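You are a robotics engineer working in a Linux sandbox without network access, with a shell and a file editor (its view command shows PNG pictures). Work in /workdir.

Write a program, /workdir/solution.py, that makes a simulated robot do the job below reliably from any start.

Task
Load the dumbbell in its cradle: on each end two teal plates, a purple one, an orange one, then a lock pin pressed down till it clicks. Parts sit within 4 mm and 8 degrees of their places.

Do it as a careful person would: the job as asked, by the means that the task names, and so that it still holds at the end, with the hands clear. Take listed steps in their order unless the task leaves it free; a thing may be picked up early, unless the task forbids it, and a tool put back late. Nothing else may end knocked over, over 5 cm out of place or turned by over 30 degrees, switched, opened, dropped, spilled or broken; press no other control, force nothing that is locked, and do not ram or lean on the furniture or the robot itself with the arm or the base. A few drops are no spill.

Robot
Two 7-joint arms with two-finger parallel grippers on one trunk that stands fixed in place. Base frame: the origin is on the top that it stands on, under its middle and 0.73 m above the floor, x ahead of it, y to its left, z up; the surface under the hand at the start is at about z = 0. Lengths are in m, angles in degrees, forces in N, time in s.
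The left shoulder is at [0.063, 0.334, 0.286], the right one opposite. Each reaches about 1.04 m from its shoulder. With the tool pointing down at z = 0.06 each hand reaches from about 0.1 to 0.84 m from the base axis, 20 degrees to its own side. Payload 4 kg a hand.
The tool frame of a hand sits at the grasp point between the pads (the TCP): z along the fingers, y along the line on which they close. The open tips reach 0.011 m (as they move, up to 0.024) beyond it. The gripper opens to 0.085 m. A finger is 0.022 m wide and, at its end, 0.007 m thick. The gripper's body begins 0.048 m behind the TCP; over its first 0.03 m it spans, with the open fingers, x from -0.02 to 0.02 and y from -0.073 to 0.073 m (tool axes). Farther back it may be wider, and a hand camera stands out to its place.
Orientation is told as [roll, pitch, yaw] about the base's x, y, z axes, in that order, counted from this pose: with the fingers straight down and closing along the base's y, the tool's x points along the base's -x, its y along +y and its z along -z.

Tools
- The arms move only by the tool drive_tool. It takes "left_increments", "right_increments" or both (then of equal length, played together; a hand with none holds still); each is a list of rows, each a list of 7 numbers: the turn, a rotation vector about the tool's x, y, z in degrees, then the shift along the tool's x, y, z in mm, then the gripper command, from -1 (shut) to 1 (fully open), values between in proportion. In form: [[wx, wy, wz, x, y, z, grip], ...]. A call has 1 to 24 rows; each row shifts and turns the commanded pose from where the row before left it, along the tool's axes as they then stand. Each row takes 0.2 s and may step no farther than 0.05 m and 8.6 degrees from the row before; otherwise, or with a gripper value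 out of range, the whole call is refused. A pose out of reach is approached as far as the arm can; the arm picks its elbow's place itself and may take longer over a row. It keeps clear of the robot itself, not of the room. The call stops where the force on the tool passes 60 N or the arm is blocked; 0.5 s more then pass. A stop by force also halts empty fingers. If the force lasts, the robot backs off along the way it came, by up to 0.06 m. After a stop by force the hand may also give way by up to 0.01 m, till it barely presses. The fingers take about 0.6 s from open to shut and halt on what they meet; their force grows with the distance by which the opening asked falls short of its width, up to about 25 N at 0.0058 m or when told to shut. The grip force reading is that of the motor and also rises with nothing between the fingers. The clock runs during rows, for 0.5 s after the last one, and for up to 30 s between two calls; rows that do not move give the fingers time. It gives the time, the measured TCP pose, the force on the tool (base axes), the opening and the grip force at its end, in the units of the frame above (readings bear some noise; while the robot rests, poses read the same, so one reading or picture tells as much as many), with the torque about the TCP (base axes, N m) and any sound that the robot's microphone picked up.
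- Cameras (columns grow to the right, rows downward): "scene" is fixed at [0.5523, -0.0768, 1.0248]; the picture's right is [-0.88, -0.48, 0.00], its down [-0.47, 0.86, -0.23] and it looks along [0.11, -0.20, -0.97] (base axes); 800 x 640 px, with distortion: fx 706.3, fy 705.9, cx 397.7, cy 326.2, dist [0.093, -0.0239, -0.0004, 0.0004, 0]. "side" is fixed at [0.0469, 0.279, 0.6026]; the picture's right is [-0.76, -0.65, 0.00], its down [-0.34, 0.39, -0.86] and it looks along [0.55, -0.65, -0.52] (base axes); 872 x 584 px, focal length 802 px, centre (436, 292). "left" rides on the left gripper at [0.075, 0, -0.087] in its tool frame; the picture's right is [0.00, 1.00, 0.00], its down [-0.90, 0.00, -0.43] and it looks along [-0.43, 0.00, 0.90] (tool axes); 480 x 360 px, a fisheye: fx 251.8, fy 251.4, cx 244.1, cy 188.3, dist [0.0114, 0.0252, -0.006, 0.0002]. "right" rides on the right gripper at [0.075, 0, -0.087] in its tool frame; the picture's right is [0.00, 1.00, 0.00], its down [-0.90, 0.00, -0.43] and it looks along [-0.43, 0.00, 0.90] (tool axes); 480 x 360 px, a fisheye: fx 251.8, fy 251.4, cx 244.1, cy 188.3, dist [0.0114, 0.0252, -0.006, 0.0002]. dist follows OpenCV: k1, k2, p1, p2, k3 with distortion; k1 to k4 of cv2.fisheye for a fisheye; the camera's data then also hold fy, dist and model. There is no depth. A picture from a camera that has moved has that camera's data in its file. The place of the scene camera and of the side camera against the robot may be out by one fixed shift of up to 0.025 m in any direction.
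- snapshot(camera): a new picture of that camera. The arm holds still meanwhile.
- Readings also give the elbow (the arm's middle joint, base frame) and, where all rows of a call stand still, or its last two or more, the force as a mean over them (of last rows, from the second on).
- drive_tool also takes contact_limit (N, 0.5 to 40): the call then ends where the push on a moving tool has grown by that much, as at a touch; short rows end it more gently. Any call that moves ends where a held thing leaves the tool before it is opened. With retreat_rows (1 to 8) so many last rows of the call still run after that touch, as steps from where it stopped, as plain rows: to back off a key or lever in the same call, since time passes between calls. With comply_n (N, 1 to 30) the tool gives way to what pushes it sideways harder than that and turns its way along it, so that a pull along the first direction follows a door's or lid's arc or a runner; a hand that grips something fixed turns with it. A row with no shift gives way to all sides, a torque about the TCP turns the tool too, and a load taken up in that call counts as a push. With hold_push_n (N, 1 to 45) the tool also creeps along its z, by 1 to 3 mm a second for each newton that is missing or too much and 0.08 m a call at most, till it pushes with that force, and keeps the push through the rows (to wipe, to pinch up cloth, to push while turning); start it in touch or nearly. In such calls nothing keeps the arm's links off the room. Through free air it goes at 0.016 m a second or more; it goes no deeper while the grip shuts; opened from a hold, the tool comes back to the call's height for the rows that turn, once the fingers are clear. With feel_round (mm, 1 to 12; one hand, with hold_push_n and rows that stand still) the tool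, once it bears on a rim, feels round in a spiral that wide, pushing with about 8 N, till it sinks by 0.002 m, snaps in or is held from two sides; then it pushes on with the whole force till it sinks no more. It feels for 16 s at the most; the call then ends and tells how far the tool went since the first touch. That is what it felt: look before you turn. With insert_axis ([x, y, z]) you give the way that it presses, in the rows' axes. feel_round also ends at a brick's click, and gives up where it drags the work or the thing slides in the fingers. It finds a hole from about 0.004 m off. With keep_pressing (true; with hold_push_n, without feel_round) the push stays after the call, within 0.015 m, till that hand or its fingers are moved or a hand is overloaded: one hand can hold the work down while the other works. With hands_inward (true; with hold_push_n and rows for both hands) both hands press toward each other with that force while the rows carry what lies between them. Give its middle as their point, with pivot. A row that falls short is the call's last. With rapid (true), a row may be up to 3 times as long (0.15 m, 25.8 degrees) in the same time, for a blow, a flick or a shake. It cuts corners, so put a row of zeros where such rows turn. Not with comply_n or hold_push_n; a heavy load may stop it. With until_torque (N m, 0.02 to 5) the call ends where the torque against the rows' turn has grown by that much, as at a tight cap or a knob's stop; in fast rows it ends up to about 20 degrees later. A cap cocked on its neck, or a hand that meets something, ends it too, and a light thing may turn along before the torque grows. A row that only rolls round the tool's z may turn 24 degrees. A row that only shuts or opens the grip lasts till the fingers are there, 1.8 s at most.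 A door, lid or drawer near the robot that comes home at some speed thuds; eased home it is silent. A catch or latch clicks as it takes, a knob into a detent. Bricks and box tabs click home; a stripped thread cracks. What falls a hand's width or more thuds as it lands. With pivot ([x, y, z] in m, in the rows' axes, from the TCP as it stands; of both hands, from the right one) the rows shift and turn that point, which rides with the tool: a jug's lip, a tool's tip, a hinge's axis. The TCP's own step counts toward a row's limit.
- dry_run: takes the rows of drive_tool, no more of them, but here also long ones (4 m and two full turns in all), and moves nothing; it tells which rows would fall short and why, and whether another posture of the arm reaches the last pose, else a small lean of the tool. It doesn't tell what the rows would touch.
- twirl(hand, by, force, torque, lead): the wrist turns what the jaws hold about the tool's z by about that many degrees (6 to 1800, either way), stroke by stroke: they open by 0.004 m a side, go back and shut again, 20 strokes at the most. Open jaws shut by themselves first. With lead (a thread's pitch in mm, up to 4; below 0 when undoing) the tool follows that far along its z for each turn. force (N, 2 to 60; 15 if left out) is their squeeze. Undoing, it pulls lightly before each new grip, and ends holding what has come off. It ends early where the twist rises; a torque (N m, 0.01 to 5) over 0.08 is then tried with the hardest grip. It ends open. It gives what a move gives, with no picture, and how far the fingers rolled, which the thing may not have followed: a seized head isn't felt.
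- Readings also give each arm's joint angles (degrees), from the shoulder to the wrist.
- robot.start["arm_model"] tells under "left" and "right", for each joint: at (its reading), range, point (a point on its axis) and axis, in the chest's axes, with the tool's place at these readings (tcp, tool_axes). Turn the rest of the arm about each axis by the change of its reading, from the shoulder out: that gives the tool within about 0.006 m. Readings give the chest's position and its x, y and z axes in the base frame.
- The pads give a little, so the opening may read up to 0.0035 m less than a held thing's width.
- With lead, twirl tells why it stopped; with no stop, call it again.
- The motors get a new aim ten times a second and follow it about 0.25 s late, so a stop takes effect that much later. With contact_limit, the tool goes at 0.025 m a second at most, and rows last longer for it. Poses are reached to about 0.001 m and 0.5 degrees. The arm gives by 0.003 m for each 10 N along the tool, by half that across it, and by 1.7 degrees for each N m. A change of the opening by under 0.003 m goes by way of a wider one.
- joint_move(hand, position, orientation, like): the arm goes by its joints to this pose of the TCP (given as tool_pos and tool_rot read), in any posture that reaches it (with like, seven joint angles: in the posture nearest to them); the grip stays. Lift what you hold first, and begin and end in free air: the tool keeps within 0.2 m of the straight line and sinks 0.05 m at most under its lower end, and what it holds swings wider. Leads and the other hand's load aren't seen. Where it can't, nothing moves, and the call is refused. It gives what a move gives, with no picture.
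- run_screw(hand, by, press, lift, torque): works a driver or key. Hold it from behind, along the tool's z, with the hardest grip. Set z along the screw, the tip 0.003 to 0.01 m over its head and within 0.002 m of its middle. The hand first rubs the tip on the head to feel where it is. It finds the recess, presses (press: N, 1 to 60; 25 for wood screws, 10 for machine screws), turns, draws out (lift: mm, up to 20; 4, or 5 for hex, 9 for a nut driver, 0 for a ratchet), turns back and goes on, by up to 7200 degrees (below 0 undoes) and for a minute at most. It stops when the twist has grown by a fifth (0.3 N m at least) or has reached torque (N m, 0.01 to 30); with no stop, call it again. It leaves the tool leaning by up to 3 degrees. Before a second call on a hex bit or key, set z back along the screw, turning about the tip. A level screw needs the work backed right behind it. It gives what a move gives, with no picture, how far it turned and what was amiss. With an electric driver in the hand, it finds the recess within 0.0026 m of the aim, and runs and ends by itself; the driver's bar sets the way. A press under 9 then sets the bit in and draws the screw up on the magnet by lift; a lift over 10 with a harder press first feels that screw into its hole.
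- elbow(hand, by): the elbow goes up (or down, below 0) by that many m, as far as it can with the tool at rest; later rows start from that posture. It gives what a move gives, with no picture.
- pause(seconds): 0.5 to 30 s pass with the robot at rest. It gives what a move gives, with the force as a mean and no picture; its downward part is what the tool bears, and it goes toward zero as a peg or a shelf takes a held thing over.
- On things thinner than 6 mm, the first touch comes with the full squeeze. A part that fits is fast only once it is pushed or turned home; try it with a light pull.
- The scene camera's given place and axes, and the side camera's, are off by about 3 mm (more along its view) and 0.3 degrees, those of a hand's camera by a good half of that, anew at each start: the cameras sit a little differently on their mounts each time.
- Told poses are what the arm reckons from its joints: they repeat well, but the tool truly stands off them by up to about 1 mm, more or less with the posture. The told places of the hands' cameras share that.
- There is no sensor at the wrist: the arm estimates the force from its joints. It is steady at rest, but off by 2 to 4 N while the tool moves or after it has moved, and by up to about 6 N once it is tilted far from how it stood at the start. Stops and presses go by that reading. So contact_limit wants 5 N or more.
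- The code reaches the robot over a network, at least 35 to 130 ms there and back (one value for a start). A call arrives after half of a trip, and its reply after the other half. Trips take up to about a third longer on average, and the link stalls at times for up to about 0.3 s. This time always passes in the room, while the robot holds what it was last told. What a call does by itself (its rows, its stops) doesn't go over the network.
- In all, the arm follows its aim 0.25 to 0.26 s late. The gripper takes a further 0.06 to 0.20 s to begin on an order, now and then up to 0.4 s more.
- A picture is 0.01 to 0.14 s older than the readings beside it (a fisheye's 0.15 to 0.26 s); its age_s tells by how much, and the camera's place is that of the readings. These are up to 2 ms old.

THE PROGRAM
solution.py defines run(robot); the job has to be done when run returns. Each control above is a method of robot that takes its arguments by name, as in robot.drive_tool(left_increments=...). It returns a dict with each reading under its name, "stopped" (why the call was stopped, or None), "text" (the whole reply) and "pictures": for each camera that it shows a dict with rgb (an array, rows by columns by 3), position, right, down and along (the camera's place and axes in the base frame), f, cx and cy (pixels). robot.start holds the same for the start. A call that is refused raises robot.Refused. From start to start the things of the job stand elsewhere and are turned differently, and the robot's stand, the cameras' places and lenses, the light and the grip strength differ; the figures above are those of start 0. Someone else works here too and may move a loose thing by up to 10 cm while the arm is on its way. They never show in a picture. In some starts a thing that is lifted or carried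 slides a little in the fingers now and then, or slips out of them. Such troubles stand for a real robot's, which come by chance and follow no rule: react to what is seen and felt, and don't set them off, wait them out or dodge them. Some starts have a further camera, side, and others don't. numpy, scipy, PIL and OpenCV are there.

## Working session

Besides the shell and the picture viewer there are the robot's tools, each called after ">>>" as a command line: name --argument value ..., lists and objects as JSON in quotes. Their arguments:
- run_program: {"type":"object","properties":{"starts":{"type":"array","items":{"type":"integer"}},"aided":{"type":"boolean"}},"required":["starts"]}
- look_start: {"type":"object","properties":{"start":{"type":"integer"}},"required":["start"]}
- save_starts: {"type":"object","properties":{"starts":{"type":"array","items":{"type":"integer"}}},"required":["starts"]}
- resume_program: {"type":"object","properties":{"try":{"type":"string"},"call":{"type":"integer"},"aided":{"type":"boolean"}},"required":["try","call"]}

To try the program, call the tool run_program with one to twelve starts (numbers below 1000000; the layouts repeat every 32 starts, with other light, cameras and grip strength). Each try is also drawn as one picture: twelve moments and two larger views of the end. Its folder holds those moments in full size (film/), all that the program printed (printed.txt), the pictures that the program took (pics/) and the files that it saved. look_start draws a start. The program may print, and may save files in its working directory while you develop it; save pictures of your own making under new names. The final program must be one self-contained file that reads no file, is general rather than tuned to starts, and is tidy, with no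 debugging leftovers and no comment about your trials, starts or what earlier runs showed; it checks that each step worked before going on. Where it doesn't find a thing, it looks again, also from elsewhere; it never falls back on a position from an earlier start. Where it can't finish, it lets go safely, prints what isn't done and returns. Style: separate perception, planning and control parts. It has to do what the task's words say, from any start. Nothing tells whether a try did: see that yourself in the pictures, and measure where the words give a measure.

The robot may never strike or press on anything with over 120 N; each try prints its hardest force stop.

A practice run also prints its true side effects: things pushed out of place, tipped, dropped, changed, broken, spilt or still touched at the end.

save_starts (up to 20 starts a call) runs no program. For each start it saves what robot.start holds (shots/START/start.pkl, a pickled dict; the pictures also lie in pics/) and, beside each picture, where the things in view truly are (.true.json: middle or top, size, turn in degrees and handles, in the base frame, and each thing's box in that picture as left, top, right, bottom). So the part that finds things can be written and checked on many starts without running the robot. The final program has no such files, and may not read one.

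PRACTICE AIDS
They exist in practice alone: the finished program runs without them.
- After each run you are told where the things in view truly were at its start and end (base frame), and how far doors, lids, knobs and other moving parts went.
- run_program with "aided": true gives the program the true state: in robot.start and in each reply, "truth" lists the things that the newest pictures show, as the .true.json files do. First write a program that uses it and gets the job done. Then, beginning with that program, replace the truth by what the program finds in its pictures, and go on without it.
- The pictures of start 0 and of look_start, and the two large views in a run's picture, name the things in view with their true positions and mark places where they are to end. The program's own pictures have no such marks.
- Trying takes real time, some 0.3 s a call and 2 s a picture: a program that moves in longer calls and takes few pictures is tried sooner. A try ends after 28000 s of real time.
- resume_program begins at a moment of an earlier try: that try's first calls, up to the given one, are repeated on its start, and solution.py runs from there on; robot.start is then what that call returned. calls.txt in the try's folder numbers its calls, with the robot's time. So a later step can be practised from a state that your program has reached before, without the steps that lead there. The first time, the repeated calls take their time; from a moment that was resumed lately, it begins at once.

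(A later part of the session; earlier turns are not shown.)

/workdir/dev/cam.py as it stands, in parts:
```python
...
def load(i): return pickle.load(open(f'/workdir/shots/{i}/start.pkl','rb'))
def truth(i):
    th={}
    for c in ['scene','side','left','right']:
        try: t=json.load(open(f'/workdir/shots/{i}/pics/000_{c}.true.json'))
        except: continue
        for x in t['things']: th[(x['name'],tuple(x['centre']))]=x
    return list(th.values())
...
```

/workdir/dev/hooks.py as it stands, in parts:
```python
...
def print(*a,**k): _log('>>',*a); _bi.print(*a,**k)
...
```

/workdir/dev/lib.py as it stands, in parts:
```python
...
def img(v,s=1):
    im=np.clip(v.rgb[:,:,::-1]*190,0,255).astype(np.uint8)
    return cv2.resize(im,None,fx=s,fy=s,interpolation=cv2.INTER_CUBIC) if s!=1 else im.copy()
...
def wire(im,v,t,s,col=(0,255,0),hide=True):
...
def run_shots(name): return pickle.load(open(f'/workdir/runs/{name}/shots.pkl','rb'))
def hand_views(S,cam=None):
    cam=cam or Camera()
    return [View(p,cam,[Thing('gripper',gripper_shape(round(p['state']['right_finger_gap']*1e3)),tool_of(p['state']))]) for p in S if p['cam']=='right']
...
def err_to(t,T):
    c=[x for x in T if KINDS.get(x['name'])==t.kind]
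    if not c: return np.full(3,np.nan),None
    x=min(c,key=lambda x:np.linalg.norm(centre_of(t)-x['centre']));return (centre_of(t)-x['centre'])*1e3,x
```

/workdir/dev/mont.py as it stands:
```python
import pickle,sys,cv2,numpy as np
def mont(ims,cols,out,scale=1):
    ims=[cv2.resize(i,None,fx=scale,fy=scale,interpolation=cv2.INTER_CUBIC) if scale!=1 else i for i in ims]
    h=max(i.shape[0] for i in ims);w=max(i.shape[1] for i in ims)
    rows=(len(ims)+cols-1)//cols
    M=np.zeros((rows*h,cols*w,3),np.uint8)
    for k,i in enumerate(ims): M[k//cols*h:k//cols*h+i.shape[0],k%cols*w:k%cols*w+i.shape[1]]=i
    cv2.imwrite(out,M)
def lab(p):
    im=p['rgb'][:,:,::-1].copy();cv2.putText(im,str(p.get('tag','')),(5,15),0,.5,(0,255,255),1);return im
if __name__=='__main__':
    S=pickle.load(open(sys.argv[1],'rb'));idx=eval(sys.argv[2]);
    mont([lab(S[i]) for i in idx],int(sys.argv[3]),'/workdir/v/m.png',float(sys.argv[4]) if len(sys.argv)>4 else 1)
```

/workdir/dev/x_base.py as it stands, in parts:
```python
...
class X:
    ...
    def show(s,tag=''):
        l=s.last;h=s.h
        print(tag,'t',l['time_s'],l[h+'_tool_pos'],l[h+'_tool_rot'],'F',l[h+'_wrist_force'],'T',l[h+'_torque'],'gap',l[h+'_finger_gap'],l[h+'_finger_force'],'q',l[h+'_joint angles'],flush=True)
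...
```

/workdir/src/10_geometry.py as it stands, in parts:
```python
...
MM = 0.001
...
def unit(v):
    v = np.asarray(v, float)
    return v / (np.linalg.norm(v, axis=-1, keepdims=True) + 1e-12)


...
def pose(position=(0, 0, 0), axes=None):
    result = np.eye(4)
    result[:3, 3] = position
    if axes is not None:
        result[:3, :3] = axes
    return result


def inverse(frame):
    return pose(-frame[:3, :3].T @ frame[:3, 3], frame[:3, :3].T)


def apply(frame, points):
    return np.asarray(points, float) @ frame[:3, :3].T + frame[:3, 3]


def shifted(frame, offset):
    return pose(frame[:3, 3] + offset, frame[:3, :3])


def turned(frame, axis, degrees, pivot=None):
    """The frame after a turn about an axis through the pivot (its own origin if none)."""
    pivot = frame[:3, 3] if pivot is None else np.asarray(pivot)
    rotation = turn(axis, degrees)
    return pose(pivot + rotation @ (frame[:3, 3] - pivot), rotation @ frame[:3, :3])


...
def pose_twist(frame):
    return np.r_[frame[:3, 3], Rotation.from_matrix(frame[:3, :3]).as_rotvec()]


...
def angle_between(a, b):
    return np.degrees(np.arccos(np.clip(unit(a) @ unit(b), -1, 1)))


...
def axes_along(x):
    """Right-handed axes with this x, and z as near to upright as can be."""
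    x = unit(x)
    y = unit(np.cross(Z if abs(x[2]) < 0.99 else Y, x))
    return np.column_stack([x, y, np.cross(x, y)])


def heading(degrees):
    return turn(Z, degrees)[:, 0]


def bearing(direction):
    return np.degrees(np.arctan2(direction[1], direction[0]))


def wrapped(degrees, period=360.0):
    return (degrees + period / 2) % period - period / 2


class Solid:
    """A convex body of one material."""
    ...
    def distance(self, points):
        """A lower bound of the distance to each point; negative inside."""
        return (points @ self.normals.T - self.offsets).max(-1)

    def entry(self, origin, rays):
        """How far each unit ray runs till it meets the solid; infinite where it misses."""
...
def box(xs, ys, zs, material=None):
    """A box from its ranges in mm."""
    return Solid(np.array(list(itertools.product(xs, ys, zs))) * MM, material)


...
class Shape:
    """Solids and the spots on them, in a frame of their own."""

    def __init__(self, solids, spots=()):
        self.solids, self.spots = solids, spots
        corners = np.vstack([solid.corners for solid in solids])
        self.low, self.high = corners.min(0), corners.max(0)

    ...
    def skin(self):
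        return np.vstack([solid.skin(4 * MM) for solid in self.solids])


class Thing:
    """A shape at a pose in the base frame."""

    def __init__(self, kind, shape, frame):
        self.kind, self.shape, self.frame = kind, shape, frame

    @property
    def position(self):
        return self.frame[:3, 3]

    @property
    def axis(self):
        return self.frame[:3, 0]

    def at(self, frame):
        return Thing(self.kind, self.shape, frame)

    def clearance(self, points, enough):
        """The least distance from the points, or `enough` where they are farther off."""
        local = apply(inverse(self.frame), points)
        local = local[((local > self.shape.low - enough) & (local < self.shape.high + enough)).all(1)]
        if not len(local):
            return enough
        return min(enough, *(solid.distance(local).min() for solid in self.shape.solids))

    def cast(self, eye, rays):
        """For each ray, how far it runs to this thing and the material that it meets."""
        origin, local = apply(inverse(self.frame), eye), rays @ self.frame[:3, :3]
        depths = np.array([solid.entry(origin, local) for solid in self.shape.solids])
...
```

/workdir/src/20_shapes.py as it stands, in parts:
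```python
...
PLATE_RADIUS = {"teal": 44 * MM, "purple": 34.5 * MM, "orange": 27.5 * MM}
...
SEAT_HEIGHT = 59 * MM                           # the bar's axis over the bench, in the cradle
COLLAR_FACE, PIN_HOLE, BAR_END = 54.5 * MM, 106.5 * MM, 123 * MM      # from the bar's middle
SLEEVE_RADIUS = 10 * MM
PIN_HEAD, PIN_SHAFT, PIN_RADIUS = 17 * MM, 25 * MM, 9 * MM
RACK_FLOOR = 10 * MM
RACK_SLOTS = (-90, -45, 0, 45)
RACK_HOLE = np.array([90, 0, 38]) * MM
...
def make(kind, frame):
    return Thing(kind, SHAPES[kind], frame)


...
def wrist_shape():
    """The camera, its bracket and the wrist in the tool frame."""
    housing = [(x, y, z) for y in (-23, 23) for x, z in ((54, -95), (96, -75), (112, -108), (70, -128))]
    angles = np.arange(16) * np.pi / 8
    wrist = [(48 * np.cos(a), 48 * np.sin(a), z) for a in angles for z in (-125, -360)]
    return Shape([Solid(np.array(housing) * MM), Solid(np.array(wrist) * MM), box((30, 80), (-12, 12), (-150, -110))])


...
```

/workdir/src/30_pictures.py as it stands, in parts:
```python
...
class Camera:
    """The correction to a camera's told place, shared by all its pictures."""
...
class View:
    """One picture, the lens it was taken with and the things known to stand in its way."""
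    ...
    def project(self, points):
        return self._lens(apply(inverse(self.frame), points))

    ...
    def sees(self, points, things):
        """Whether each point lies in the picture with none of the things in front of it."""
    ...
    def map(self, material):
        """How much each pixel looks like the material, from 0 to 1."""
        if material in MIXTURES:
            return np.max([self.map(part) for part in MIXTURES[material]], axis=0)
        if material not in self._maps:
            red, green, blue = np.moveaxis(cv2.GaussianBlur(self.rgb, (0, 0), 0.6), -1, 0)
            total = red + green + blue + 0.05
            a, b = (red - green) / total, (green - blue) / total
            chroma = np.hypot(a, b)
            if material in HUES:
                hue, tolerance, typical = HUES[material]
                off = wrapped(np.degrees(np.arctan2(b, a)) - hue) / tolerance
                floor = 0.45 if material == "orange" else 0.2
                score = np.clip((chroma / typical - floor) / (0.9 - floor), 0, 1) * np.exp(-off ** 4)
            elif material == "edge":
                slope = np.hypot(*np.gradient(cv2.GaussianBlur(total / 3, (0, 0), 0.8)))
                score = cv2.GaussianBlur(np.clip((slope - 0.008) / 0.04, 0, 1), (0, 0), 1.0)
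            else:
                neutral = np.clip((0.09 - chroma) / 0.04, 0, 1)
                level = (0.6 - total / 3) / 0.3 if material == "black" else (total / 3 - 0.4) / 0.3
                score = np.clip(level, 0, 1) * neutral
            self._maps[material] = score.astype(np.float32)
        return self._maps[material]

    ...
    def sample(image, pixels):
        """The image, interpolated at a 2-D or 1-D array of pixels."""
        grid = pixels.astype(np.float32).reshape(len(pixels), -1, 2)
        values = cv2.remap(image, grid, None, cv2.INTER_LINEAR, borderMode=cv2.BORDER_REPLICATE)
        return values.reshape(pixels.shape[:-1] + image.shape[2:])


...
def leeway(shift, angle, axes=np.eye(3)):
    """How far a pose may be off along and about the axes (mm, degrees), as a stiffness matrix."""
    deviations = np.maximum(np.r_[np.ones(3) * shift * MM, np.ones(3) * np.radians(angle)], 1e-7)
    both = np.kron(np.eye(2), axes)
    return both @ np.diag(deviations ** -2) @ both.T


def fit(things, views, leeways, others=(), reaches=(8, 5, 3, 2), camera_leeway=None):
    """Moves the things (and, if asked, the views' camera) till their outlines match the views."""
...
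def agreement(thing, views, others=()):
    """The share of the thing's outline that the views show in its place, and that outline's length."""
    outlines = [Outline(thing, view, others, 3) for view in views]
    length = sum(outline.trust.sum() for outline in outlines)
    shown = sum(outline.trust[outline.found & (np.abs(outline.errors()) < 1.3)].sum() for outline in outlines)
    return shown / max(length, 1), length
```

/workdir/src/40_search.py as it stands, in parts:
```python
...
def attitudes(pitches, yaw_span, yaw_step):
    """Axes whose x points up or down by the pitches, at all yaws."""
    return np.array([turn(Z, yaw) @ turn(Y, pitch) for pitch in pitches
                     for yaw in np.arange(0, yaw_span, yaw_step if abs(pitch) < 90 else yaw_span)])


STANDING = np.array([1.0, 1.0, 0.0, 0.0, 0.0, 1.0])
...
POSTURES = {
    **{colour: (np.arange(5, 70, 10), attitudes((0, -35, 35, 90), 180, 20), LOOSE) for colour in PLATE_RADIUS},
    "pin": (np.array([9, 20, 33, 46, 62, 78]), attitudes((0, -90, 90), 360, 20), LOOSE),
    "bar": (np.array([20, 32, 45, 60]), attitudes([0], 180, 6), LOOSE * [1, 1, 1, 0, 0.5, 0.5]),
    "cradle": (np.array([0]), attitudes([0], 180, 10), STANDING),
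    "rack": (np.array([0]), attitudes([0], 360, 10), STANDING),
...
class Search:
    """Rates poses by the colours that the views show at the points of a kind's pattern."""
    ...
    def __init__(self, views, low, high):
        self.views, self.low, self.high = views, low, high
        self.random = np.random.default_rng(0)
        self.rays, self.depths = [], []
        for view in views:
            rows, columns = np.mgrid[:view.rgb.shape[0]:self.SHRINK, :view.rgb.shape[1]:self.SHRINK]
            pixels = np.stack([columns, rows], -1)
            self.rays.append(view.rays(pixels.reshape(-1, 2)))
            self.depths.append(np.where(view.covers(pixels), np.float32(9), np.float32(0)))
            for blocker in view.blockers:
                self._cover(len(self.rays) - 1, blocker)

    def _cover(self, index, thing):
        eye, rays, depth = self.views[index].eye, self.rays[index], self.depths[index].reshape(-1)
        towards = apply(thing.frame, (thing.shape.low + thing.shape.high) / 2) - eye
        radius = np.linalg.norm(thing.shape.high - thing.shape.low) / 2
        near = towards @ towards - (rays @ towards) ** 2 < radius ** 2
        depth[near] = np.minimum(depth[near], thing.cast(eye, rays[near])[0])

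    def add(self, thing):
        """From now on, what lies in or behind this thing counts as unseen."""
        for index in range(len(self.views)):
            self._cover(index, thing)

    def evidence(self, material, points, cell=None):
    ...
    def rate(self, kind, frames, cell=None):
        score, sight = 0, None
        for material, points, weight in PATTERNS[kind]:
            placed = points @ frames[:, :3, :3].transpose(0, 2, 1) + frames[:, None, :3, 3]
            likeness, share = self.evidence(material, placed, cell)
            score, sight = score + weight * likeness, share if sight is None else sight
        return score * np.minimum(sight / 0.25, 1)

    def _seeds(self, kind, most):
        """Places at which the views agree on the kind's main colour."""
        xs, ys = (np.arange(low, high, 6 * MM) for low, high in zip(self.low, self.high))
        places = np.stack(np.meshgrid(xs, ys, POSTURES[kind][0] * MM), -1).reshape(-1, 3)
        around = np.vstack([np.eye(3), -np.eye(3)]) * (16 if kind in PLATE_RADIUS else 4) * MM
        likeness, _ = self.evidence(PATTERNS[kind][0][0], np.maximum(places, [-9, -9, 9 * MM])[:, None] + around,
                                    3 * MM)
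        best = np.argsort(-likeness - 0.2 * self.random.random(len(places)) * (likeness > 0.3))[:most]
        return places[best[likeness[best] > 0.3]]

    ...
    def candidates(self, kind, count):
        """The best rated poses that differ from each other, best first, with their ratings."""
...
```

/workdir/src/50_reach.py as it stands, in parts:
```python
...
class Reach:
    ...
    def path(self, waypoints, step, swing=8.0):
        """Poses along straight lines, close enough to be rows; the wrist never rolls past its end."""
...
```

```bash
cd /workdir; cat > src/45_scene.py <<'E'
# ======================================================================================
# Perception, part 3: what is where on the bench
# ======================================================================================

# The things of the job in the order in which they are looked for: how many there are, and
# the least rating and the least agreement with the outline at which one counts as found.
KIT = {"cradle": (1, 0.6, 0.3), "rack": (2, 0.75, 0.3), "teal": (4, 0.4, 0.5), "purple": (2, 0.35, 0.5),
       "orange": (2, 0.3, 0.45), "bar": (1, 0.6, 0.33), "rest": (1, 0.5, 0.4), "pin": (2, 0.45, 0.5)}
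LEAST_OUTLINE = 12


def darkness(views, others, centres, normals, step):
    """Summed over the views: how much darker each centre is than the surface a step to either side."""
    total = np.zeros(len(centres))
    for view in views:
        facing = np.clip(((unit(view.eye - centres) * normals).sum(1) - 0.3) / 0.4, 0, 1)
        seen = view.sees(centres, [*others, *view.blockers])
        left, middle, right = (View.sample(view.map("light"), view.project(centres + side * step))
                               for side in (-1, 0, 1))
        total += seen * facing * (np.minimum((left + right) / 2 - middle, 0.6) - 0.05)
    return total


def roll_ratings(bar, views, others):
    """Rolls of the bar about its axis, and how well its pin holes and lettering speak for each."""
    rolls = np.arange(-180, 180, 3.0)
    frames = np.array([turned(bar.frame, bar.axis, roll) for roll in rolls])
    ups, sideways = frames[:, :3, 2], frames[:, :3, 1]
    holes = letters = 0
    for end in (-1, 1):
        holes += darkness(views, others, bar.position + end * PIN_HOLE * bar.axis + SLEEVE_RADIUS * ups,
                          ups, 6 * MM * bar.axis)
        for across in np.linspace(-7, 7, 8) * MM:
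            centres = bar.position + end * 41 * MM * bar.axis + 14 * MM * ups + across * sideways
            letters += darkness(views, others, centres, ups, 5.5 * MM * bar.axis) / 8
    holes = ndimage.gaussian_filter1d(holes + np.roll(holes, len(rolls) // 2), 2, mode="wrap")
    return rolls, holes, ndimage.gaussian_filter1d(letters, 4, mode="wrap")


def read_roll(bar, views, others):
    """Rolls the bar's frame to what its marks show. Returns whether they showed it clearly."""
    rolls, holes, letters = roll_ratings(bar, views, others)
    best = holes.argmax()
    opposite = (best + len(rolls) // 2) % len(rolls)
    top = best if letters[best] > letters[opposite] else opposite
    bar.frame = turned(bar.frame, bar.axis, rolls[top])
    return holes[best] > 0.8 and abs(letters[best] - letters[opposite]) > 0.15


def read_direction(rack, views):
    """Turns the rack's frame round if the hole in its block shows at the other end."""
    ends = apply(rack.frame, RACK_HOLE * [[1, 1, 1], [-1, 1, 1]])
    dark = darkness(views, [], ends, np.array([Z, Z]), 7 * MM * rack.frame[:3, 1])
    if dark[1] > dark[0] + 0.8:
        rack.frame = turned(rack.frame, Z, 180)


def pocket(rack, slot, colour):
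    """The frame of a plate that stands in this slot of the rack."""
    return rack.frame @ pose([slot * MM, 0, RACK_FLOOR + PLATE_RADIUS[colour]])


def usual_leeway(thing, shift, angle):
    """The freedom of a thing whose height is known already."""
    if thing.kind in ("cradle", "rack", "rest"):
        return leeway([shift, shift, 0], [0, 0, angle])
    if thing.kind == "bar":
        return leeway([shift, shift, 0.3], [0, 0.3, angle], axes_along(thing.axis))
    return leeway([shift, shift, 0.3], [1, 1, angle])


class Scene:
    """The things found so far."""

    def __init__(self):
        self.things = []

    def of(self, *kinds):
        return [thing for thing in self.things if thing.kind in kinds]

    def one(self, kind):
        return self.of(kind)[0]

    def without(self, *things):
        return [thing for thing in self.things if thing not in things]

    def missing(self):
        return [kind for kind, (count, _, _) in KIT.items() if len(self.of(kind)) < count]

    def confirm(self, thing, views, allowed=None, reaches=(8, 5, 3, 2)):
        """Refits the thing. True if the views show it about there, None if it is out of their sight."""
        before = thing.frame
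        fit([thing], views, [usual_leeway(thing, 3, 4) if allowed is None else allowed], self.things, reaches)
        share, length = agreement(thing, views, self.things)
        if length >= LEAST_OUTLINE and share >= KIT[thing.kind][2]:
            return True
        thing.frame = before
        return None if agreement(thing, views, self.things)[1] < LEAST_OUTLINE else False

    def _overlaps(self, thing):
        points = apply(thing.frame, thing.shape.skin)
        return any(other.clearance(points, 0) < -3.5 * MM and not self._threaded(thing, other)
                   or other.kind == thing.kind and np.linalg.norm(other.position - thing.position) < 8 * MM
                   for other in self.without(thing))

    @staticmethod
    def _threaded(*pair):
        """Whether one of the two is made to pass through the other."""
        kinds = {"plate" if thing.kind in PLATE_RADIUS else thing.kind for thing in pair}
        return kinds in ({"bar", "plate"}, {"bar", "pin"}, {"rack", "pin"}, {"bar", "rest"}, {"bar", "cradle"})

    def _likely_places(self, kind):
        """Frames in which a thing of this kind would be at home."""
        if kind == "pin":
            return [pose(apply(rack.frame, RACK_HOLE) + PIN_HEAD / 2 * Z, axes_along(-Z)) for rack in self.of("rack")]
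        if kind in PLATE_RADIUS:
            return [pocket(rack, slot, kind) for rack in self.of("rack") for slot in RACK_SLOTS]
        if kind == "bar":
            return [shifted(cradle.frame, SEAT_HEIGHT * Z) for cradle in self.of("cradle")]
        return []

    def _fitted(self, kind, frame, views, at_home):
        """The thing fitted from this frame on, and how well it agrees with the views."""
        thing = make(kind, frame)
        if at_home or POSTURES[kind][2] is STANDING:
            allowed = usual_leeway(thing, 4, 4)
        else:
            allowed = leeway(5, [0, 4, 4], frame[:3, :3]) if kind == "bar" else leeway(5, 12)
        fit([thing], views, [allowed], self.things)
        if kind == "rack":
            read_direction(thing, views)
        share, length = agreement(thing, views, self.things)
        return thing, share * (length >= LEAST_OUTLINE)

    def _pin_variants(self, frame, search):
        """The same head with its shaft pointing in the likeliest directions."""
        frames = np.array([pose(frame[:3, 3], axes) for axes in attitudes((0, 30, -90, 90), 360, 15)])
        scores, chosen = search.rate("pin", frames), []
        for index in np.argsort(-scores):
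            if len(chosen) < 5 and all(angle_between(frames[index, :3, 0], other[:3, 0]) > 35 for other in chosen):
                chosen.append(frames[index])
        return chosen

    def _find(self, kind, views, search):
        count, least_rating, least_share = KIT[kind]
        for at_home in (True, False):
            wanted = count - len(self.of(kind))
            if not wanted:
                return
            if at_home:
                offers = [(frame, search.rate(kind, frame[None])[0]) for frame in self._likely_places(kind)]
            else:
                offers = search.candidates(kind, wanted + 4)
            found = []
            for frame, rating in offers:
                if rating >= least_rating:
                    frames = self._pin_variants(frame, search) if kind == "pin" and not at_home else [frame]
                    thing, share = max((self._fitted(kind, variant, views, at_home) for variant in frames),
                                       key=lambda result: result[1])
                    found.append((share + rating / 2, share, thing))
            for _, share, thing in sorted(found, key=lambda entry: -entry[0]):
                if len(self.of(kind)) < count and share >= least_share and not self._overlaps(thing):
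                    self.things.append(thing)
                    search.add(thing)

    def calibrate(self, views):
        """Corrects the camera's place by the things whose heights are known."""
        known = self.of("cradle", "rack") + [plate for plate in self.of(*PLATE_RADIUS) if self.rack_of(plate)]
        fit(known, views, [usual_leeway(thing, 3, 2) for thing in known], self.things, (5, 3, 2), leeway(2, 0.2))

    def rack_of(self, thing):
        """The rack in whose pocket or block the thing stands, if any."""
        for rack in self.of("rack"):
            homes = ([apply(rack.frame, RACK_HOLE) + PIN_HEAD / 2 * Z] if thing.kind == "pin" else
                     [pocket(rack, slot, thing.kind)[:3, 3] for slot in RACK_SLOTS])
            if np.linalg.norm(homes - thing.position, axis=1).min() < 8 * MM:
                return rack
        return None

    def update(self, views, low, high):
        """Drops the things that the views contradict, and looks for the missing ones in an area."""
        first = not self.things
        for thing in list(self.things):
            if thing.kind != "cradle" and self.confirm(thing, views) is False:
                self.things.remove(thing)
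        if not self.missing():
            return
        search = Search(views, low, high)
        for thing in self.things:
            search.add(thing)
        for kind in KIT:
            self._find(kind, views, search)
            if first and self.things and kind in ("cradle", "teal", "orange"):
                self.calibrate(views)
E
python3 - <<'E'
p='/workdir/src/30_pictures.py';s=open(p).read()
s=s.replace('''            elif material == "edge":''','''            elif material == "light":
                score = np.log(total)
            elif material == "edge":''')
open(p,'w').write(s)
E
cat > dev/t_survey.py <<'E'
exec(open('/workdir/dev/lib.py').read())
import time
def one(name):
    s=int(name.split('start')[1]);S=run_shots(name);V=hand_views(S);T=truth(s)
    c=Search([View(S[0],Camera())],(.33,-.7),(.8,.0)).candidates('cradle',3)[0][0][:3,3]
    t0=time.time();sc=Scene();sc.update(V,c[:2]+[-.42,-.12],c[:2]+[.36,.42])
    bar=sc.of('bar');o=[]
    if bar:
        bar=bar[0];bar.frame=pose(bar.position,axes_along(bar.axis));r,h,l=roll_ratings(bar,V,sc.without(bar));b=h.argmax();ok=read_roll(bar,V,sc.without(bar))
        o.append('roll %.0f (true %s) ok %d h %.2f l %.2f %.2f'%(angle_between(bar.frame[:3,2],Z),err_to(bar,T)[1]['tilt'],ok,h[b],l[b],l[(b+60)%120]))
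    E=[]
    for t in sc.things:
        e,x=err_to(t,T);a,L=agreement(t,V,sc.things)
        if t.kind in PLATE_RADIUS: E.append(e)
        txt='%s a%.2f e%.0f'%(t.kind[:2],a,np.linalg.norm(e))
        if t.kind=='pin': txt+=' d%.0f'%angle_between(t.axis,-Z if x['tilt']<45 else heading(x['yaw']+90))
        o.append(txt)
    print(name,'t %.0f'%(time.time()-t0),'missing',sc.missing(),'cam',(pose_twist(V[0].camera.correction)*[1e3,1e3,1e3,57.3,57.3,57.3]).round(1),'plate err',np.mean(E,0).round(1),np.std(E,0).round(1),'cradle',(sc.one('cradle').position*1e3).round(1),round(wrapped(bearing(sc.one('cradle').axis),180),1));print('   ',' | '.join(o),flush=True)
    pickle.dump([(t.kind,t.frame) for t in sc.things],open(f'/workdir/v/scene_{name}.pkl','wb'))
from multiprocessing import Pool
with Pool(2) as P: P.map(one,[os.path.basename(f) for f in sorted(glob.glob('/workdir/runs/'+sys.argv[1]))],1)
E
OMP_NUM_THREADS=1 OPENBLAS_NUM_THREADS=1 python3 dev/t_survey.py '009_*'
```

```text
009_start14 t 13 missing [] cam [-0.3  0.7 -0.9 -0.2  0.1 -0.2] plate err [ 0.  -1.1  0.4] [0.3 0.2 0.2] cradle [ 539.9 -416.9   -0. ] -0.0
    roll 168 (true 163) ok 1 h 3.36 l 0.00 -0.54 | cr a0.87 enan | ra a0.83 e407 | ra a0.85 e1 | te a0.87 e1 | te a0.95 e1 | te a0.76 e2 | te a0.81 e1 | pu a0.81 e1 | pu a0.84 e1 | or a0.62 e1 | or a0.67 e1 | ba a0.76 e1 | re a0.89 e1 | pi a0.97 e2 d0 | pi a0.95 e2 d1
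009_start15 t 14 missing [] cam [ 2.1 -0.1 -0.6  0.   0.   0.1] plate err [-0.2 -0.   0.3] [0.3 0.3 0.1] cradle [ 539.5 -415.4    0. ] -0.0
    roll 108 (true 79) ok 1 h 2.07 l -0.22 -0.00 | cr a0.86 enan | ra a0.81 e290 | ra a0.77 e0 | te a0.89 e1 | te a0.87 e1 | te a0.83 e1 | te a0.79 e1 | pu a0.87 e0 | pu a0.83 e1 | or a0.74 e1 | or a0.69 e1 | ba a0.54 e1 | re a0.85 e1 | pi a0.95 e0 d1 | pi a0.87 e2 d2
009_start23 t 13 missing [] cam [ 1.3  0.4 -3.6 -0.1  0.  -0.2] plate err [-0.7 -0.7  0.3] [0.4 0.3 0.2] cradle [ 539.1 -465.7    0. ] -0.1
    roll 180 (true 0) ok 1 h 5.64 l 0.00 -0.67 | cr a0.81 enan | ra a0.81 e375 | ra a0.81 e1 | te a0.91 e1 | te a0.86 e2 | te a0.79 e2 | te a0.94 e1 | pu a0.85 e1 | pu a0.80 e1 | or a0.72 e1 | or a0.70 e1 | ba a0.72 e2 | re a0.84 e1 | pi a1.00 e1 d1 | pi a0.90 e1 d2
009_start19 t 15 missing [] cam [ 0.6  0.6 -0.5 -0.2 -0.1  0.2] plate err [0.7 0.4 0.3] [0.4 0.3 0.2] cradle [ 540.6 -414.8   -0. ] -0.1
    roll 180 (true 0) ok 1 h 5.18 l 0.00 -0.65 | cr a0.91 enan | ra a0.81 e1 | ra a0.80 e1 | te a0.86 e1 | te a0.87 e1 | te a0.84 e1 | te a0.85 e0 | pu a0.91 e1 | pu a0.81 e1 | or a0.68 e1 | or a0.65 e1 | ba a0.69 e1 | re a0.72 e1 | pi a0.98 e1 d3 | pi a0.92 e0 d1
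009_start31 t 13 missing [] cam [ 2.2  1.  -1.4 -0.1  0.1  0.2] plate err [ 0.7 -0.2  0.4] [0.4 0.6 0.2] cradle [ 640.4 -515.9   -0. ] -0.1
    roll 180 (true 0) ok 1 h 3.45 l 0.00 -0.84 | cr a0.94 enan | ra a0.80 e0 | ra a0.69 e322 | te a0.96 e1 | te a0.82 e1 | te a0.80 e1 | te a0.77 e1 | pu a0.81 e1 | pu a0.74 e1 | or a0.75 e2 | or a0.65 e1 | ba a0.71 e1 | re a0.80 e1 | pi a0.86 e1 d1 | pi a0.77 e18 d89
009_start4 t 13 missing [] cam [ 0.6 -0.3 -0.5 -0.1 -0.1 -0.1] plate err [0.2 0.8 0.4] [0.2 0.2 0.1] cradle [ 540.2 -414.4   -0. ] -0.0
    roll 171 (true 11) ok 1 h 3.76 l 0.00 -0.68 | cr a0.88 enan | ra a0.81 e1 | ra a0.80 e1 | te a0.93 e1 | te a0.81 e1 | te a0.93 e1 | te a0.78 e1 | pu a0.86 e1 | pu a0.84 e1 | or a0.65 e1 | or a0.64 e1 | ba a0.58 e1 | re a0.41 e225 | pi a0.94 e1 d1 | pi a0.92 e1 d1
009_start8 t 14 missing [] cam [ 1.6  0.3 -3.5 -0.2  0.1 -0.2] plate err [-0.5 -0.8  0.1] [0.3 0.4 0.3] cradle [ 638.9 -416.2    0. ] -0.1
    roll 180 (true 0) ok 1 h 4.71 l 0.00 -0.75 | cr a0.96 enan | ra a0.84 e2 | ra a0.75 e1 | te a0.87 e1 | te a0.88 e1 | te a0.86 e1 | te a0.80 e2 | pu a0.84 e1 | pu a0.81 e1 | or a0.63 e1 | or a0.64 e1 | ba a0.70 e2 | re a0.79 e2 | pi a0.93 e1 d1 | pi a0.92 e2 d3
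009_start9 t 13 missing [] cam [ 2.1  0.7  1.1 -0.3  0.1 -0.2] plate err [0.1 0.7 0.3] [0.1 0.4 0.2] cradle [ 539.7 -464.2   -0. ] 0.0
    roll 180 (true 0) ok 1 h 3.99 l 0.00 -0.62 | cr a0.90 enan | ra a0.80 e363 | ra a0.78 e0 | te a0.87 e1 | te a0.87 e1 | te a0.84 e1 | te a0.91 e1 | pu a0.83 e1 | pu a0.79 e1 | or a0.82 e1 | or a0.73 e2 | ba a0.71 e1 | re a0.84 e1 | pi a0.94 e1 d1 | pi a0.82 e21 d97
```

```bash
cd /workdir; cat > dev/v4.py <<'E'
exec(open('/workdir/dev/lib.py').read())
ims=[]
for name in ('009_start19','009_start23','009_start14','009_start15'):
    S=run_shots(name);V=hand_views(S);sc=Scene();sc.things=[make(*x) for x in pickle.load(open(f'/workdir/v/scene_{name}.pkl','rb'))]
    sc.calibrate(V);bar=sc.one('bar');f=bar.frame
    if f[2,2]<0: f=turned(f,bar.axis,180)
    for v in V:
        row=[]
        for end in(-1,1):
            A,B=np.meshgrid(np.arange(26,56,.25)*end,np.arange(-20,20,.25))
            row.append(cv2.remap(img(v),v.project(apply(f,np.stack([A,B,14+0*A],-1)*MM)).astype(np.float32),None,cv2.INTER_CUBIC))
        ims.append(np.hstack(row))
mont(ims,6,'/workdir/v/m.png')
E
python3 dev/v4.py
```

```text
(no output)
```

View /workdir/v/m.png

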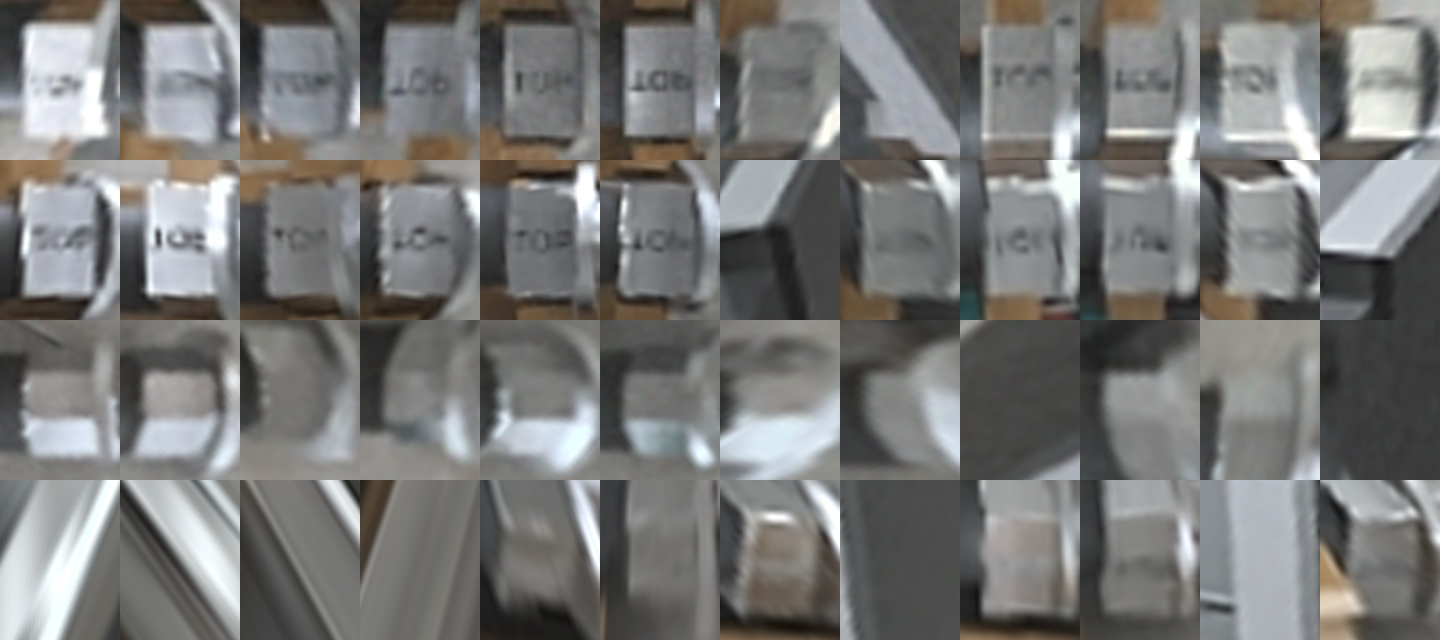

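```bash
cd /workdir; python3 - <<'E'
p='/workdir/src/45_scene.py';s=open(p).read()
s=s.replace("np.minimum((left + right) / 2 - middle, 0.6) - 0.05)","np.clip(np.minimum(left, right) - middle, -0.05, 0.6) - 0.04)")
s=s.replace('''        for across in np.linspace(-7, 7, 8) * MM:
            centres = bar.position + end * 41 * MM * bar.axis + 14 * MM * ups + across * sideways
            letters += darkness(views, others, centres, ups, 5.5 * MM * bar.axis) / 8
''','''        for along in np.linspace(36.5, 45.5, 7) * MM:
            centres = bar.position + end * along * bar.axis + 14 * MM * ups
            letters += darkness(views, others, centres, ups, 5 * MM * sideways) / 7
''')
s=s.replace("ndimage.gaussian_filter1d(letters, 4, mode=\"wrap\")","ndimage.gaussian_filter1d(letters, 2, mode=\"wrap\")")
s=s.replace('''        share, length = agreement(thing, views, self.things)
        return thing, share * (length >= LEAST_OUTLINE)
''','''        share, length = agreement(thing, views, self.things)
        possible = length >= LEAST_OUTLINE and not self._overlaps(thing)
        return thing, share * possible, (share - 0.5) * length if possible else -np.inf
''')
s=s.replace('''                    thing, share = max((self._fitted(kind, variant, views, at_home) for variant in frames),
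                                       key=lambda result: result[1])
''','''                    thing, share, _ = max((self._fitted(kind, variant, views, at_home) for variant in frames),
                                          key=lambda result: result[2])
''')
s=s.replace('''    def _overlaps(self, thing):
        points = apply(thing.frame, thing.shape.skin)
        return any(other.clearance(points, 0) < -3.5 * MM and not self._threaded(thing, other)
                   or other.kind == thing.kind and np.linalg.norm(other.position - thing.position) < 8 * MM
                   for other in self.without(thing))

    @staticmethod
    def _threaded(*pair):
        """Whether one of the two is made to pass through the other."""
        kinds = {"plate" if thing.kind in PLATE_RADIUS else thing.kind for thing in pair}
        return kinds in ({"bar", "plate"}, {"bar", "pin"}, {"rack", "pin"}, {"bar", "rest"}, {"bar", "cradle"})
''','''    def _overlaps(self, thing, depth=3.5 * MM):
        """Whether the thing would stand in the bench or in another thing."""
        points = apply(thing.frame, thing.shape.skin)
        return points[:, 2].min() < -depth or any(
            other.clearance(points, 0) < -depth and not mated(thing, other)
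            or other.kind == thing.kind and np.linalg.norm(other.position - thing.position) < 8 * MM
            for other in self.without(thing))
''')
s=s.replace('''def usual_leeway(''','''def mated(first, second):
    """Whether one of the two passes through the other, or lies in its notches."""
    pair = {"plate" if thing.kind in PLATE_RADIUS else thing.kind: thing for thing in (first, second)}
    if pair.keys() == {"rack", "pin"}:
        return (angle_between(pair["pin"].axis, -Z) < 20
                and np.hypot(*(apply(pair["rack"].frame, RACK_HOLE) - pair["pin"].position)[:2]) < 7 * MM)
    return "bar" in pair and len(pair) == 2 and "rack" not in pair


def usual_leeway(''')
s=s.replace('''                offers = search.candidates(kind, wanted + 4)
''','''                offers = [(frame, rating) for frame, rating in search.candidates(kind, 12)
                          if kind == "pin" or not self._overlaps(make(kind, frame), 7 * MM)][:wanted + 3]
''')
s=s.replace('''        scores, chosen = search.rate("pin", frames), []
        for index in np.argsort(-scores):
            if len(chosen) < 5 and all(angle_between(frames[index, :3, 0], other[:3, 0]) > 35 for other in chosen):
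                chosen.append(frames[index])
        return chosen
''','''        chosen = []
        for variant in frames[np.argsort(-search.rate("pin", frames))]:
            if (len(chosen) < 6 and all(angle_between(variant[:3, 0], other[:3, 0]) > 35 for other in chosen)
                    and not self._overlaps(make("pin", variant), 7 * MM)):
                chosen.append(variant)
        return chosen or [frame]
''')
open(p,'w').write(s)
E
export OMP_NUM_THREADS=1 OPENBLAS_NUM_THREADS=1; python3 dev/t_survey.py '00[89]_*' 2>&1 | sed -E 's/\| te.*\| ba/| ba/; s/plate err.*cradle/cr/; s/cam \[.*\] cr/cr/'
```

```text
008_start14 t 19 missing [] cr [ 541.1 -417.3    0. ] -0.1
    roll 165 (true 163) ok 1 h 3.58 l 0.00 -0.62 | cr a0.86 enan | ra a0.83 e408 | ra a0.86 e3 | ba a0.76 e2 | re a0.91 e2 | pi a1.00 e2 d1 | pi a0.98 e2 d0
008_start0 t 20 missing [] cr [ 540.7 -415.3    0. ] -0.2
    roll 3 (true 0) ok 1 h 4.01 l 0.67 0.00 | cr a0.95 enan | ra a0.84 e1 | ra a0.82 e375 | ba a0.64 e1 | re a0.81 e1 | pi a0.91 e0 d2 | pi a0.85 e0 d5
008_start16 t 14 missing [] cr [ 539.9 -415.1    0. ] -0.0
    roll 45 (true 45) ok 1 h 2.60 l 0.16 0.00 | cr a0.86 enan | ra a0.83 e1 | ra a0.79 e0 | ba a0.63 e1 | re a0.50 e239 | pi a0.83 e1 d177 | pi a0.80 e1 d3
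008_start17 t 15 missing [] cr [ 539.7 -415.4    0. ] -0.1
    roll 6 (true 5) ok 1 h 4.24 l 0.00 0.56 | cr a0.87 enan | ra a0.82 e1 | ra a0.83 e403 | ba a0.79 e0 | re a0.81 e1 | pi a0.99 e0 d0 | pi a0.91 e1 d4
008_start2 t 14 missing [] cr [ 541.4 -464.8    0. ] 0.1
    roll 1 (true 1) ok 1 h 4.30 l 0.00 0.59 | cr a0.89 enan | ra a0.82 e352 | ra a0.80 e1 | ba a0.65 e1 | re a0.81 e1 | pi a0.97 e1 d2 | pi a0.95 e1 d1
008_start18 t 17 missing [] cr [ 540.4 -415.3    0. ] -0.1
    roll 4 (true 4) ok 1 h 3.74 l 0.00 0.72 | cr a0.89 enan | ra a0.87 e1 | ra a0.83 e0 | ba a0.76 e1 | re a0.46 e188 | pi a0.98 e1 d1 | pi a0.90 e0 d0
008_start23 t 14 missing [] cr [ 539.1 -465.7   -0. ] 0.0
    roll 0 (true 0) ok 1 h 5.17 l 0.00 0.75 | cr a0.81 enan | ra a0.86 e374 | ra a0.84 e2 | ba a0.69 e2 | re a0.80 e1 | pi a1.00 e1 d1 | pi a0.78 e2 d2
008_start3 t 13 missing [] cr [ 539. -415.   -0.] 0.0
    roll 111 (true 79) ok 0 h 0.42 l -0.07 0.00 | cr a0.78 enan | ra a0.75 enan | ra a0.83 enan | ba a0.52 e1 | re a0.87 enan | pi a0.98 e0 d2 | pi a0.94 e1 d1
008_start31 t 6 missing [] cr [ 643.1 -516.7   -0. ] -0.1
    roll 4 (true 0) ok 0 h 0.55 l 0.00 0.12 | cr a0.93 enan | ra a0.81 e2 | ra a0.80 e325 | ba a0.66 e6 | re a0.77 e3 | pi a0.75 e14 d90 | pi a0.71 e18 d56
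008_start5 t 14 missing [] cr [ 539.5 -414.9    0. ] -0.1
    roll 1 (true 1) ok 1 h 3.64 l 0.00 0.57 | cr a0.94 enan | ra a0.87 e378 | ra a0.83 e0 | ba a0.82 e1 | re a0.89 e1 | pi a0.98 e0 d1 | pi a0.95 e0 d2
008_start8 t 10 missing ['orange', 'rest'] cr [ 639.  -415.9    0. ] -0.2
    roll 0 (true 0) ok 1 h 2.69 l 0.00 0.53 | cr a0.97 enan | ra a0.84 e2 | ra a0.86 e2 | ba a0.73 e2 | pi a0.95 e1 d1 | pi a0.95 e2 d6
008_start9 t 14 missing [] cr [ 539.7 -464.3    0. ] 0.1
    roll 0 (true 0) ok 1 h 4.25 l 0.00 0.90 | cr a0.87 enan | ra a0.91 e363 | ra a0.83 e0 | ba a0.77 e1 | re a0.84 e1 | pi a0.94 e1 d1 | pi a0.88 e1 d3
009_start14 t 15 missing [] cr [ 539.9 -416.9   -0. ] -0.0
    roll 165 (true 163) ok 1 h 3.13 l 0.00 -0.64 | cr a0.87 enan | ra a0.83 e407 | ra a0.85 e1 | ba a0.76 e1 | re a0.88 e1 | pi a0.97 e2 d0 | pi a0.95 e2 d1
009_start15 t 16 missing [] cr [ 539.5 -415.4    0. ] -0.0
    roll 108 (true 79) ok 1 h 2.06 l -0.22 -0.00 | cr a0.86 enan | ra a0.81 e290 | ra a0.75 e0 | ba a0.54 e1 | re a0.87 e1 | pi a0.96 e0 d1 | pi a0.78 e4 d9
009_start19 t 18 missing [] cr [ 540.5 -414.8   -0. ] -0.1
    roll 0 (true 0) ok 1 h 5.19 l 0.00 0.91 | cr a0.91 enan | ra a0.82 e1 | ra a0.80 e1 | ba a0.72 e1 | re a0.74 e1 | pi a0.98 e1 d3 | pi a0.90 e0 d1
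009_start23 t 15 missing [] cr [ 539.1 -465.7    0. ] -0.1
    roll 1 (true 0) ok 1 h 3.46 l 0.00 0.77 | cr a0.81 enan | ra a0.81 e375 | ra a0.81 e1 | ba a0.64 e2 | re a0.86 e1 | pi a0.99 e1 d1 | pi a0.89 e1 d2
009_start31 t 16 missing [] cr [ 640.4 -515.9   -0. ] -0.1
    roll 0 (true 0) ok 1 h 3.41 l 0.00 0.57 | cr a0.94 enan | ra a0.81 e0 | ra a0.69 e322 | ba a0.72 e1 | re a0.81 e1 | pi a0.90 e1 d1 | pi a0.74 e1 d12
009_start4 t 14 missing ['rest'] cr [ 540.2 -414.4   -0. ] -0.0
    roll 9 (true 11) ok 1 h 3.76 l 0.00 0.89 | cr a0.88 enan | ra a0.79 e1 | ra a0.80 e1 | ba a0.64 e1 | pi a0.94 e1 d1 | pi a0.92 e1 d1
009_start8 t 15 missing [] cr [ 638.9 -416.2    0. ] -0.1
    roll 0 (true 0) ok 1 h 4.37 l 0.00 0.71 | cr a0.96 enan | ra a0.84 e2 | ra a0.75 e1 | ba a0.72 e2 | re a0.81 e2 | pi a0.93 e1 d1 | pi a0.92 e2 d3
009_start9 t 14 missing [] cr [ 539.7 -464.2   -0. ] 0.0
    roll 0 (true 0) ok 1 h 4.00 l 0.00 0.77 | cr a0.89 enan | ra a0.83 e363 | ra a0.79 e0 | ba a0.71 e1 | re a0.40 e232 | pi a0.92 e1 d1 | pi a0.82 e2 d3
```

```bash
cd /workdir; python3 - <<'E'
p='/workdir/src/10_geometry.py';s=open(p).read()
s=s.replace('''    def clearance(self, points, enough):
        """The least distance from the points, or `enough` where they are farther off."""
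        local = apply(inverse(self.frame), points)
        local = local[((local > self.shape.low - enough) & (local < self.shape.high + enough)).all(1)]
        if not len(local):
            return enough
        return min(enough, *(solid.distance(local).min() for solid in self.shape.solids))
''','''    @property
    def skin(self):
        return apply(self.frame, self.shape.skin)

    def distances(self, points, enough):
        """The distances (negative inside) of those points that may be nearer than `enough`."""
        local = apply(inverse(self.frame), points)
        local = local[((local > self.shape.low - enough) & (local < self.shape.high + enough)).all(1)]
        if not len(local):
            return np.empty(0)
        return np.min([solid.distance(local) for solid in self.shape.solids], axis=0)

    def clearance(self, points, enough):
        return self.distances(points, enough).min(initial=enough)
''')
s=s.replace('''    def __init__(self, solids, spots=()):
        self.solids, self.spots = solids, spots
''','''    def __init__(self, solids, spots=(), spacing=4 * MM):
        self.solids, self.spots, self.spacing = solids, spots, spacing
''').replace("solid.skin(4 * MM)","solid.skin(self.spacing)")
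open(p,'w').write(s)

p='/workdir/src/20_shapes.py';s=open(p).read()
s=s.replace('''    return Shape([Solid(np.array(housing) * MM), Solid(np.array(wrist) * MM), box((30, 80), (-12, 12), (-150, -110))])
''','''    bracket = box((30, 80), (-12, 12), (-150, -110))
    return Shape([Solid(np.array(housing) * MM), Solid(np.array(wrist) * MM), bracket], spacing=10 * MM)
''')
s=s.replace("COLLAR_FACE, PIN_HOLE, BAR_END = 54.5 * MM","COLLAR_FACE, PIN_HOLE, BAR_END = 54 * MM")
open(p,'w').write(s)

p='/workdir/src/45_scene.py';s=open(p).read()
s=s.replace('''        points = apply(thing.frame, thing.shape.skin)
        return points[:, 2].min() < -depth or any(
            other.clearance(points, 0) < -depth and not mated(thing, other)
            or other.kind == thing.kind and np.linalg.norm(other.position - thing.position) < 8 * MM
            for other in self.without(thing))
''','''        points = thing.skin
        for other in self.without(thing):
            distances = other.distances(points, MM)
            deep, wide = (distances < -depth).any(), (distances < -MM).sum() > len(points) / 12
            if (deep or wide) and not mated(thing, other):
                return True
            if other.kind == thing.kind and np.linalg.norm(other.position - thing.position) < 8 * MM:
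                return True
        return points[:, 2].min() < -depth
''')
s=s.replace('"rest": (1, 0.5, 0.4)','"rest": (1, 0.4, 0.58)')
s=s.replace('''    top = best if letters[best] > letters[opposite] else opposite
    bar.frame = turned(bar.frame, bar.axis, rolls[top])
    return holes[best] > 0.8 and abs(letters[best] - letters[opposite]) > 0.15
''','''    bottom, top = sorted((best, opposite), key=lambda index: letters[index])
    bar.frame = turned(bar.frame, bar.axis, rolls[top])
    return holes[best] > 0.8 and (letters[top] > 0.3 or letters[bottom] < -0.45)
''')
open(p,'w').write(s)

p='/workdir/src/40_search.py';s=open(p).read()
s=s.replace('''        self.rays, self.depths = [], []
''','''        self.rays, self.depths, self.known = [], [], []
''')
s=s.replace('''        for index in range(len(self.views)):
            self._cover(index, thing)
''','''        self.known.append(thing)
        for index in range(len(self.views)):
            self._cover(index, thing)
''')
s=s.replace('''        around = np.vstack(''','''        for thing in self.known:
            if thing.kind == "rack" and POSTURES[kind][2] is STANDING:
                places = places[(np.abs(apply(inverse(thing.frame), places)) > thing.shape.high + 20 * MM).any(1)]
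        around = np.vstack(''')
open(p,'w').write(s)
E
export OMP_NUM_THREADS=1 OPENBLAS_NUM_THREADS=1; python3 dev/t_survey.py '00[89]_*' 2>&1 | sed -E 's/\| cr a.*\| ba/| ba/; s/plate err.*cradle/cr/; s/cam \[.*//; s/\| pi.*//' | paste - - | sed -E 's/ +/ /g'
```

```text
008_start14 t 11 missing [] 	 roll 165 (true 163) ok 1 h 3.57 l 0.00 -0.62 | ba a0.76 e2 | re a0.90 e2 
008_start0 t 11 missing [] 	 roll 3 (true 0) ok 1 h 4.02 l 0.66 0.00 | ba a0.65 e1 | re a0.80 e1 
008_start16 t 10 missing [] 	 roll 45 (true 45) ok 0 h 2.61 l 0.15 0.00 | ba a0.63 e1 | re a0.81 e1 
008_start17 t 11 missing [] 	 roll 6 (true 5) ok 1 h 4.32 l 0.00 0.57 | ba a0.78 e0 | re a0.81 e1 
008_start18 t 10 missing [] 	 roll 4 (true 4) ok 1 h 3.73 l 0.00 0.72 | ba a0.78 e1 | re a0.77 e1 
008_start2 t 10 missing [] 	 roll 1 (true 1) ok 1 h 4.28 l 0.00 0.59 | ba a0.65 e1 | re a0.81 e1 
008_start23 t 10 missing ['pin'] 	 roll 0 (true 0) ok 1 h 5.17 l 0.00 0.75 | ba a0.69 e2 | re a0.79 e1 
008_start3 t 11 missing [] 	 roll 108 (true 79) ok 0 h 0.40 l -0.08 -0.00 | ba a0.52 e1 | re a0.87 enan 
008_start31 t 3 missing [] 	 roll 4 (true 0) ok 0 h 0.53 l 0.00 0.12 | ba a0.64 e7 | re a0.77 e3 
008_start8 t 8 missing ['orange'] 	 roll 0 (true 0) ok 1 h 2.70 l 0.00 0.53 | ba a0.75 e2 | re a0.83 e2 
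008_start5 t 11 missing [] 	 roll 1 (true 1) ok 1 h 3.63 l 0.00 0.58 | ba a0.83 e1 | re a0.89 e1 
008_start9 t 10 missing ['pin'] 	 roll 0 (true 0) ok 1 h 4.27 l 0.00 0.90 | ba a0.77 e1 | re a0.83 e1 
009_start14 t 11 missing [] 	 roll 165 (true 163) ok 1 h 3.12 l 0.00 -0.64 | ba a0.76 e1 | re a0.88 e1 
009_start15 t 12 missing [] 	 roll 108 (true 79) ok 0 h 2.08 l -0.21 -0.00 | ba a0.55 e1 | re a0.87 e1 
009_start19 t 13 missing [] 	 roll 0 (true 0) ok 1 h 5.18 l 0.00 0.91 | ba a0.72 e1 | re a0.74 e1 
009_start23 t 12 missing ['pin'] 	 roll 1 (true 0) ok 1 h 3.31 l 0.00 0.76 | ba a0.64 e2 | re a0.85 e1 
009_start31 t 12 missing [] 	 roll 0 (true 0) ok 1 h 3.39 l 0.00 0.57 | ba a0.73 e1 | re a0.80 e1 
009_start4 t 12 missing [] 	 roll 9 (true 11) ok 1 h 3.75 l 0.00 0.89 | ba a0.64 e1 | re a0.83 e1 
009_start8 t 12 missing [] 	 roll 0 (true 0) ok 1 h 4.37 l 0.00 0.71 | ba a0.72 e2 | re a0.80 e2 
009_start9 t 11 missing ['pin'] 	 roll 0 (true 0) ok 1 h 4.00 l 0.00 0.77 | ba a0.74 e1 | re a0.85 e1 
```

```bash
cd /workdir; cat > dev/v5.py <<'E'
exec(open('/workdir/dev/lib.py').read())
ims=[]
for name in ('009_start9','009_start15','009_start23'):
    s=int(name.split('start')[1])
    S=run_shots(name);V=hand_views(S);sc=Scene();sc.things=[make(*x) for x in pickle.load(open(f'/workdir/v/scene_{name}.pkl','rb'))]
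    sc.calibrate(V);rack=min(sc.of('rack'),key=lambda r:r.position[0])
    t=min([t for t in truth(s) if t['name']=='lock pin'],key=lambda t:t['centre'][0]);print(t['tilt'],t['yaw'],apply(inverse(rack.frame),t['centre'])*1e3,bearing(rack.axis))
    d=heading(t['yaw']+90);pin=make('pin',pose(np.array(t['centre'])-.0125*d,axes_along(d)));fit([pin],V,[leeway(2,5)],sc.things)
    print((inverse(rack.frame)@pin.frame)[:3,[3,0]].T.round(4),np.sort(rack.distances(pin.skin,.002))[[0,5,20]]*1e3)
    for i in (0,2,4,5):
        v=V[i];c=v.project(apply(rack.frame,[.075,0,.02]));k=5
        im=img(v,k)
        if i in(0,4): wire(im,v,rack,k);wire(im,v,pin,k,(255,255,0))
        ims.append(cv2.getRectSubPix(im,(440,440),tuple(map(float,c*k))))
mont(ims,4,'/workdir/v/m.png')
E
python3 dev/v5.py
```

```text
91 -110.0 [ 83.51821751 -26.02487233  18.99999998] -0.7022430955838523
[[ 0.0706 -0.0216  0.0182]
 [ 0.9513 -0.3065  0.0326]] [-0.88505339 -0.5712253   2.07554896]
91 -86.0 [ 80.91211651 -25.79607813  19.00000003] -1.5903413672969926
[[ 0.0678 -0.027   0.0188]
 [ 0.996   0.089   0.0011]] [-0.17024449  0.13564258  3.14035582]
91 -108.0 [ 81.92395247 -24.20974982  19.00000004] 6.165105308084607
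[[ 0.0694 -0.0189  0.0181]
 [ 0.9154 -0.4019  0.0213]] [-0.97734024 -0.66186681  1.77411249]
```

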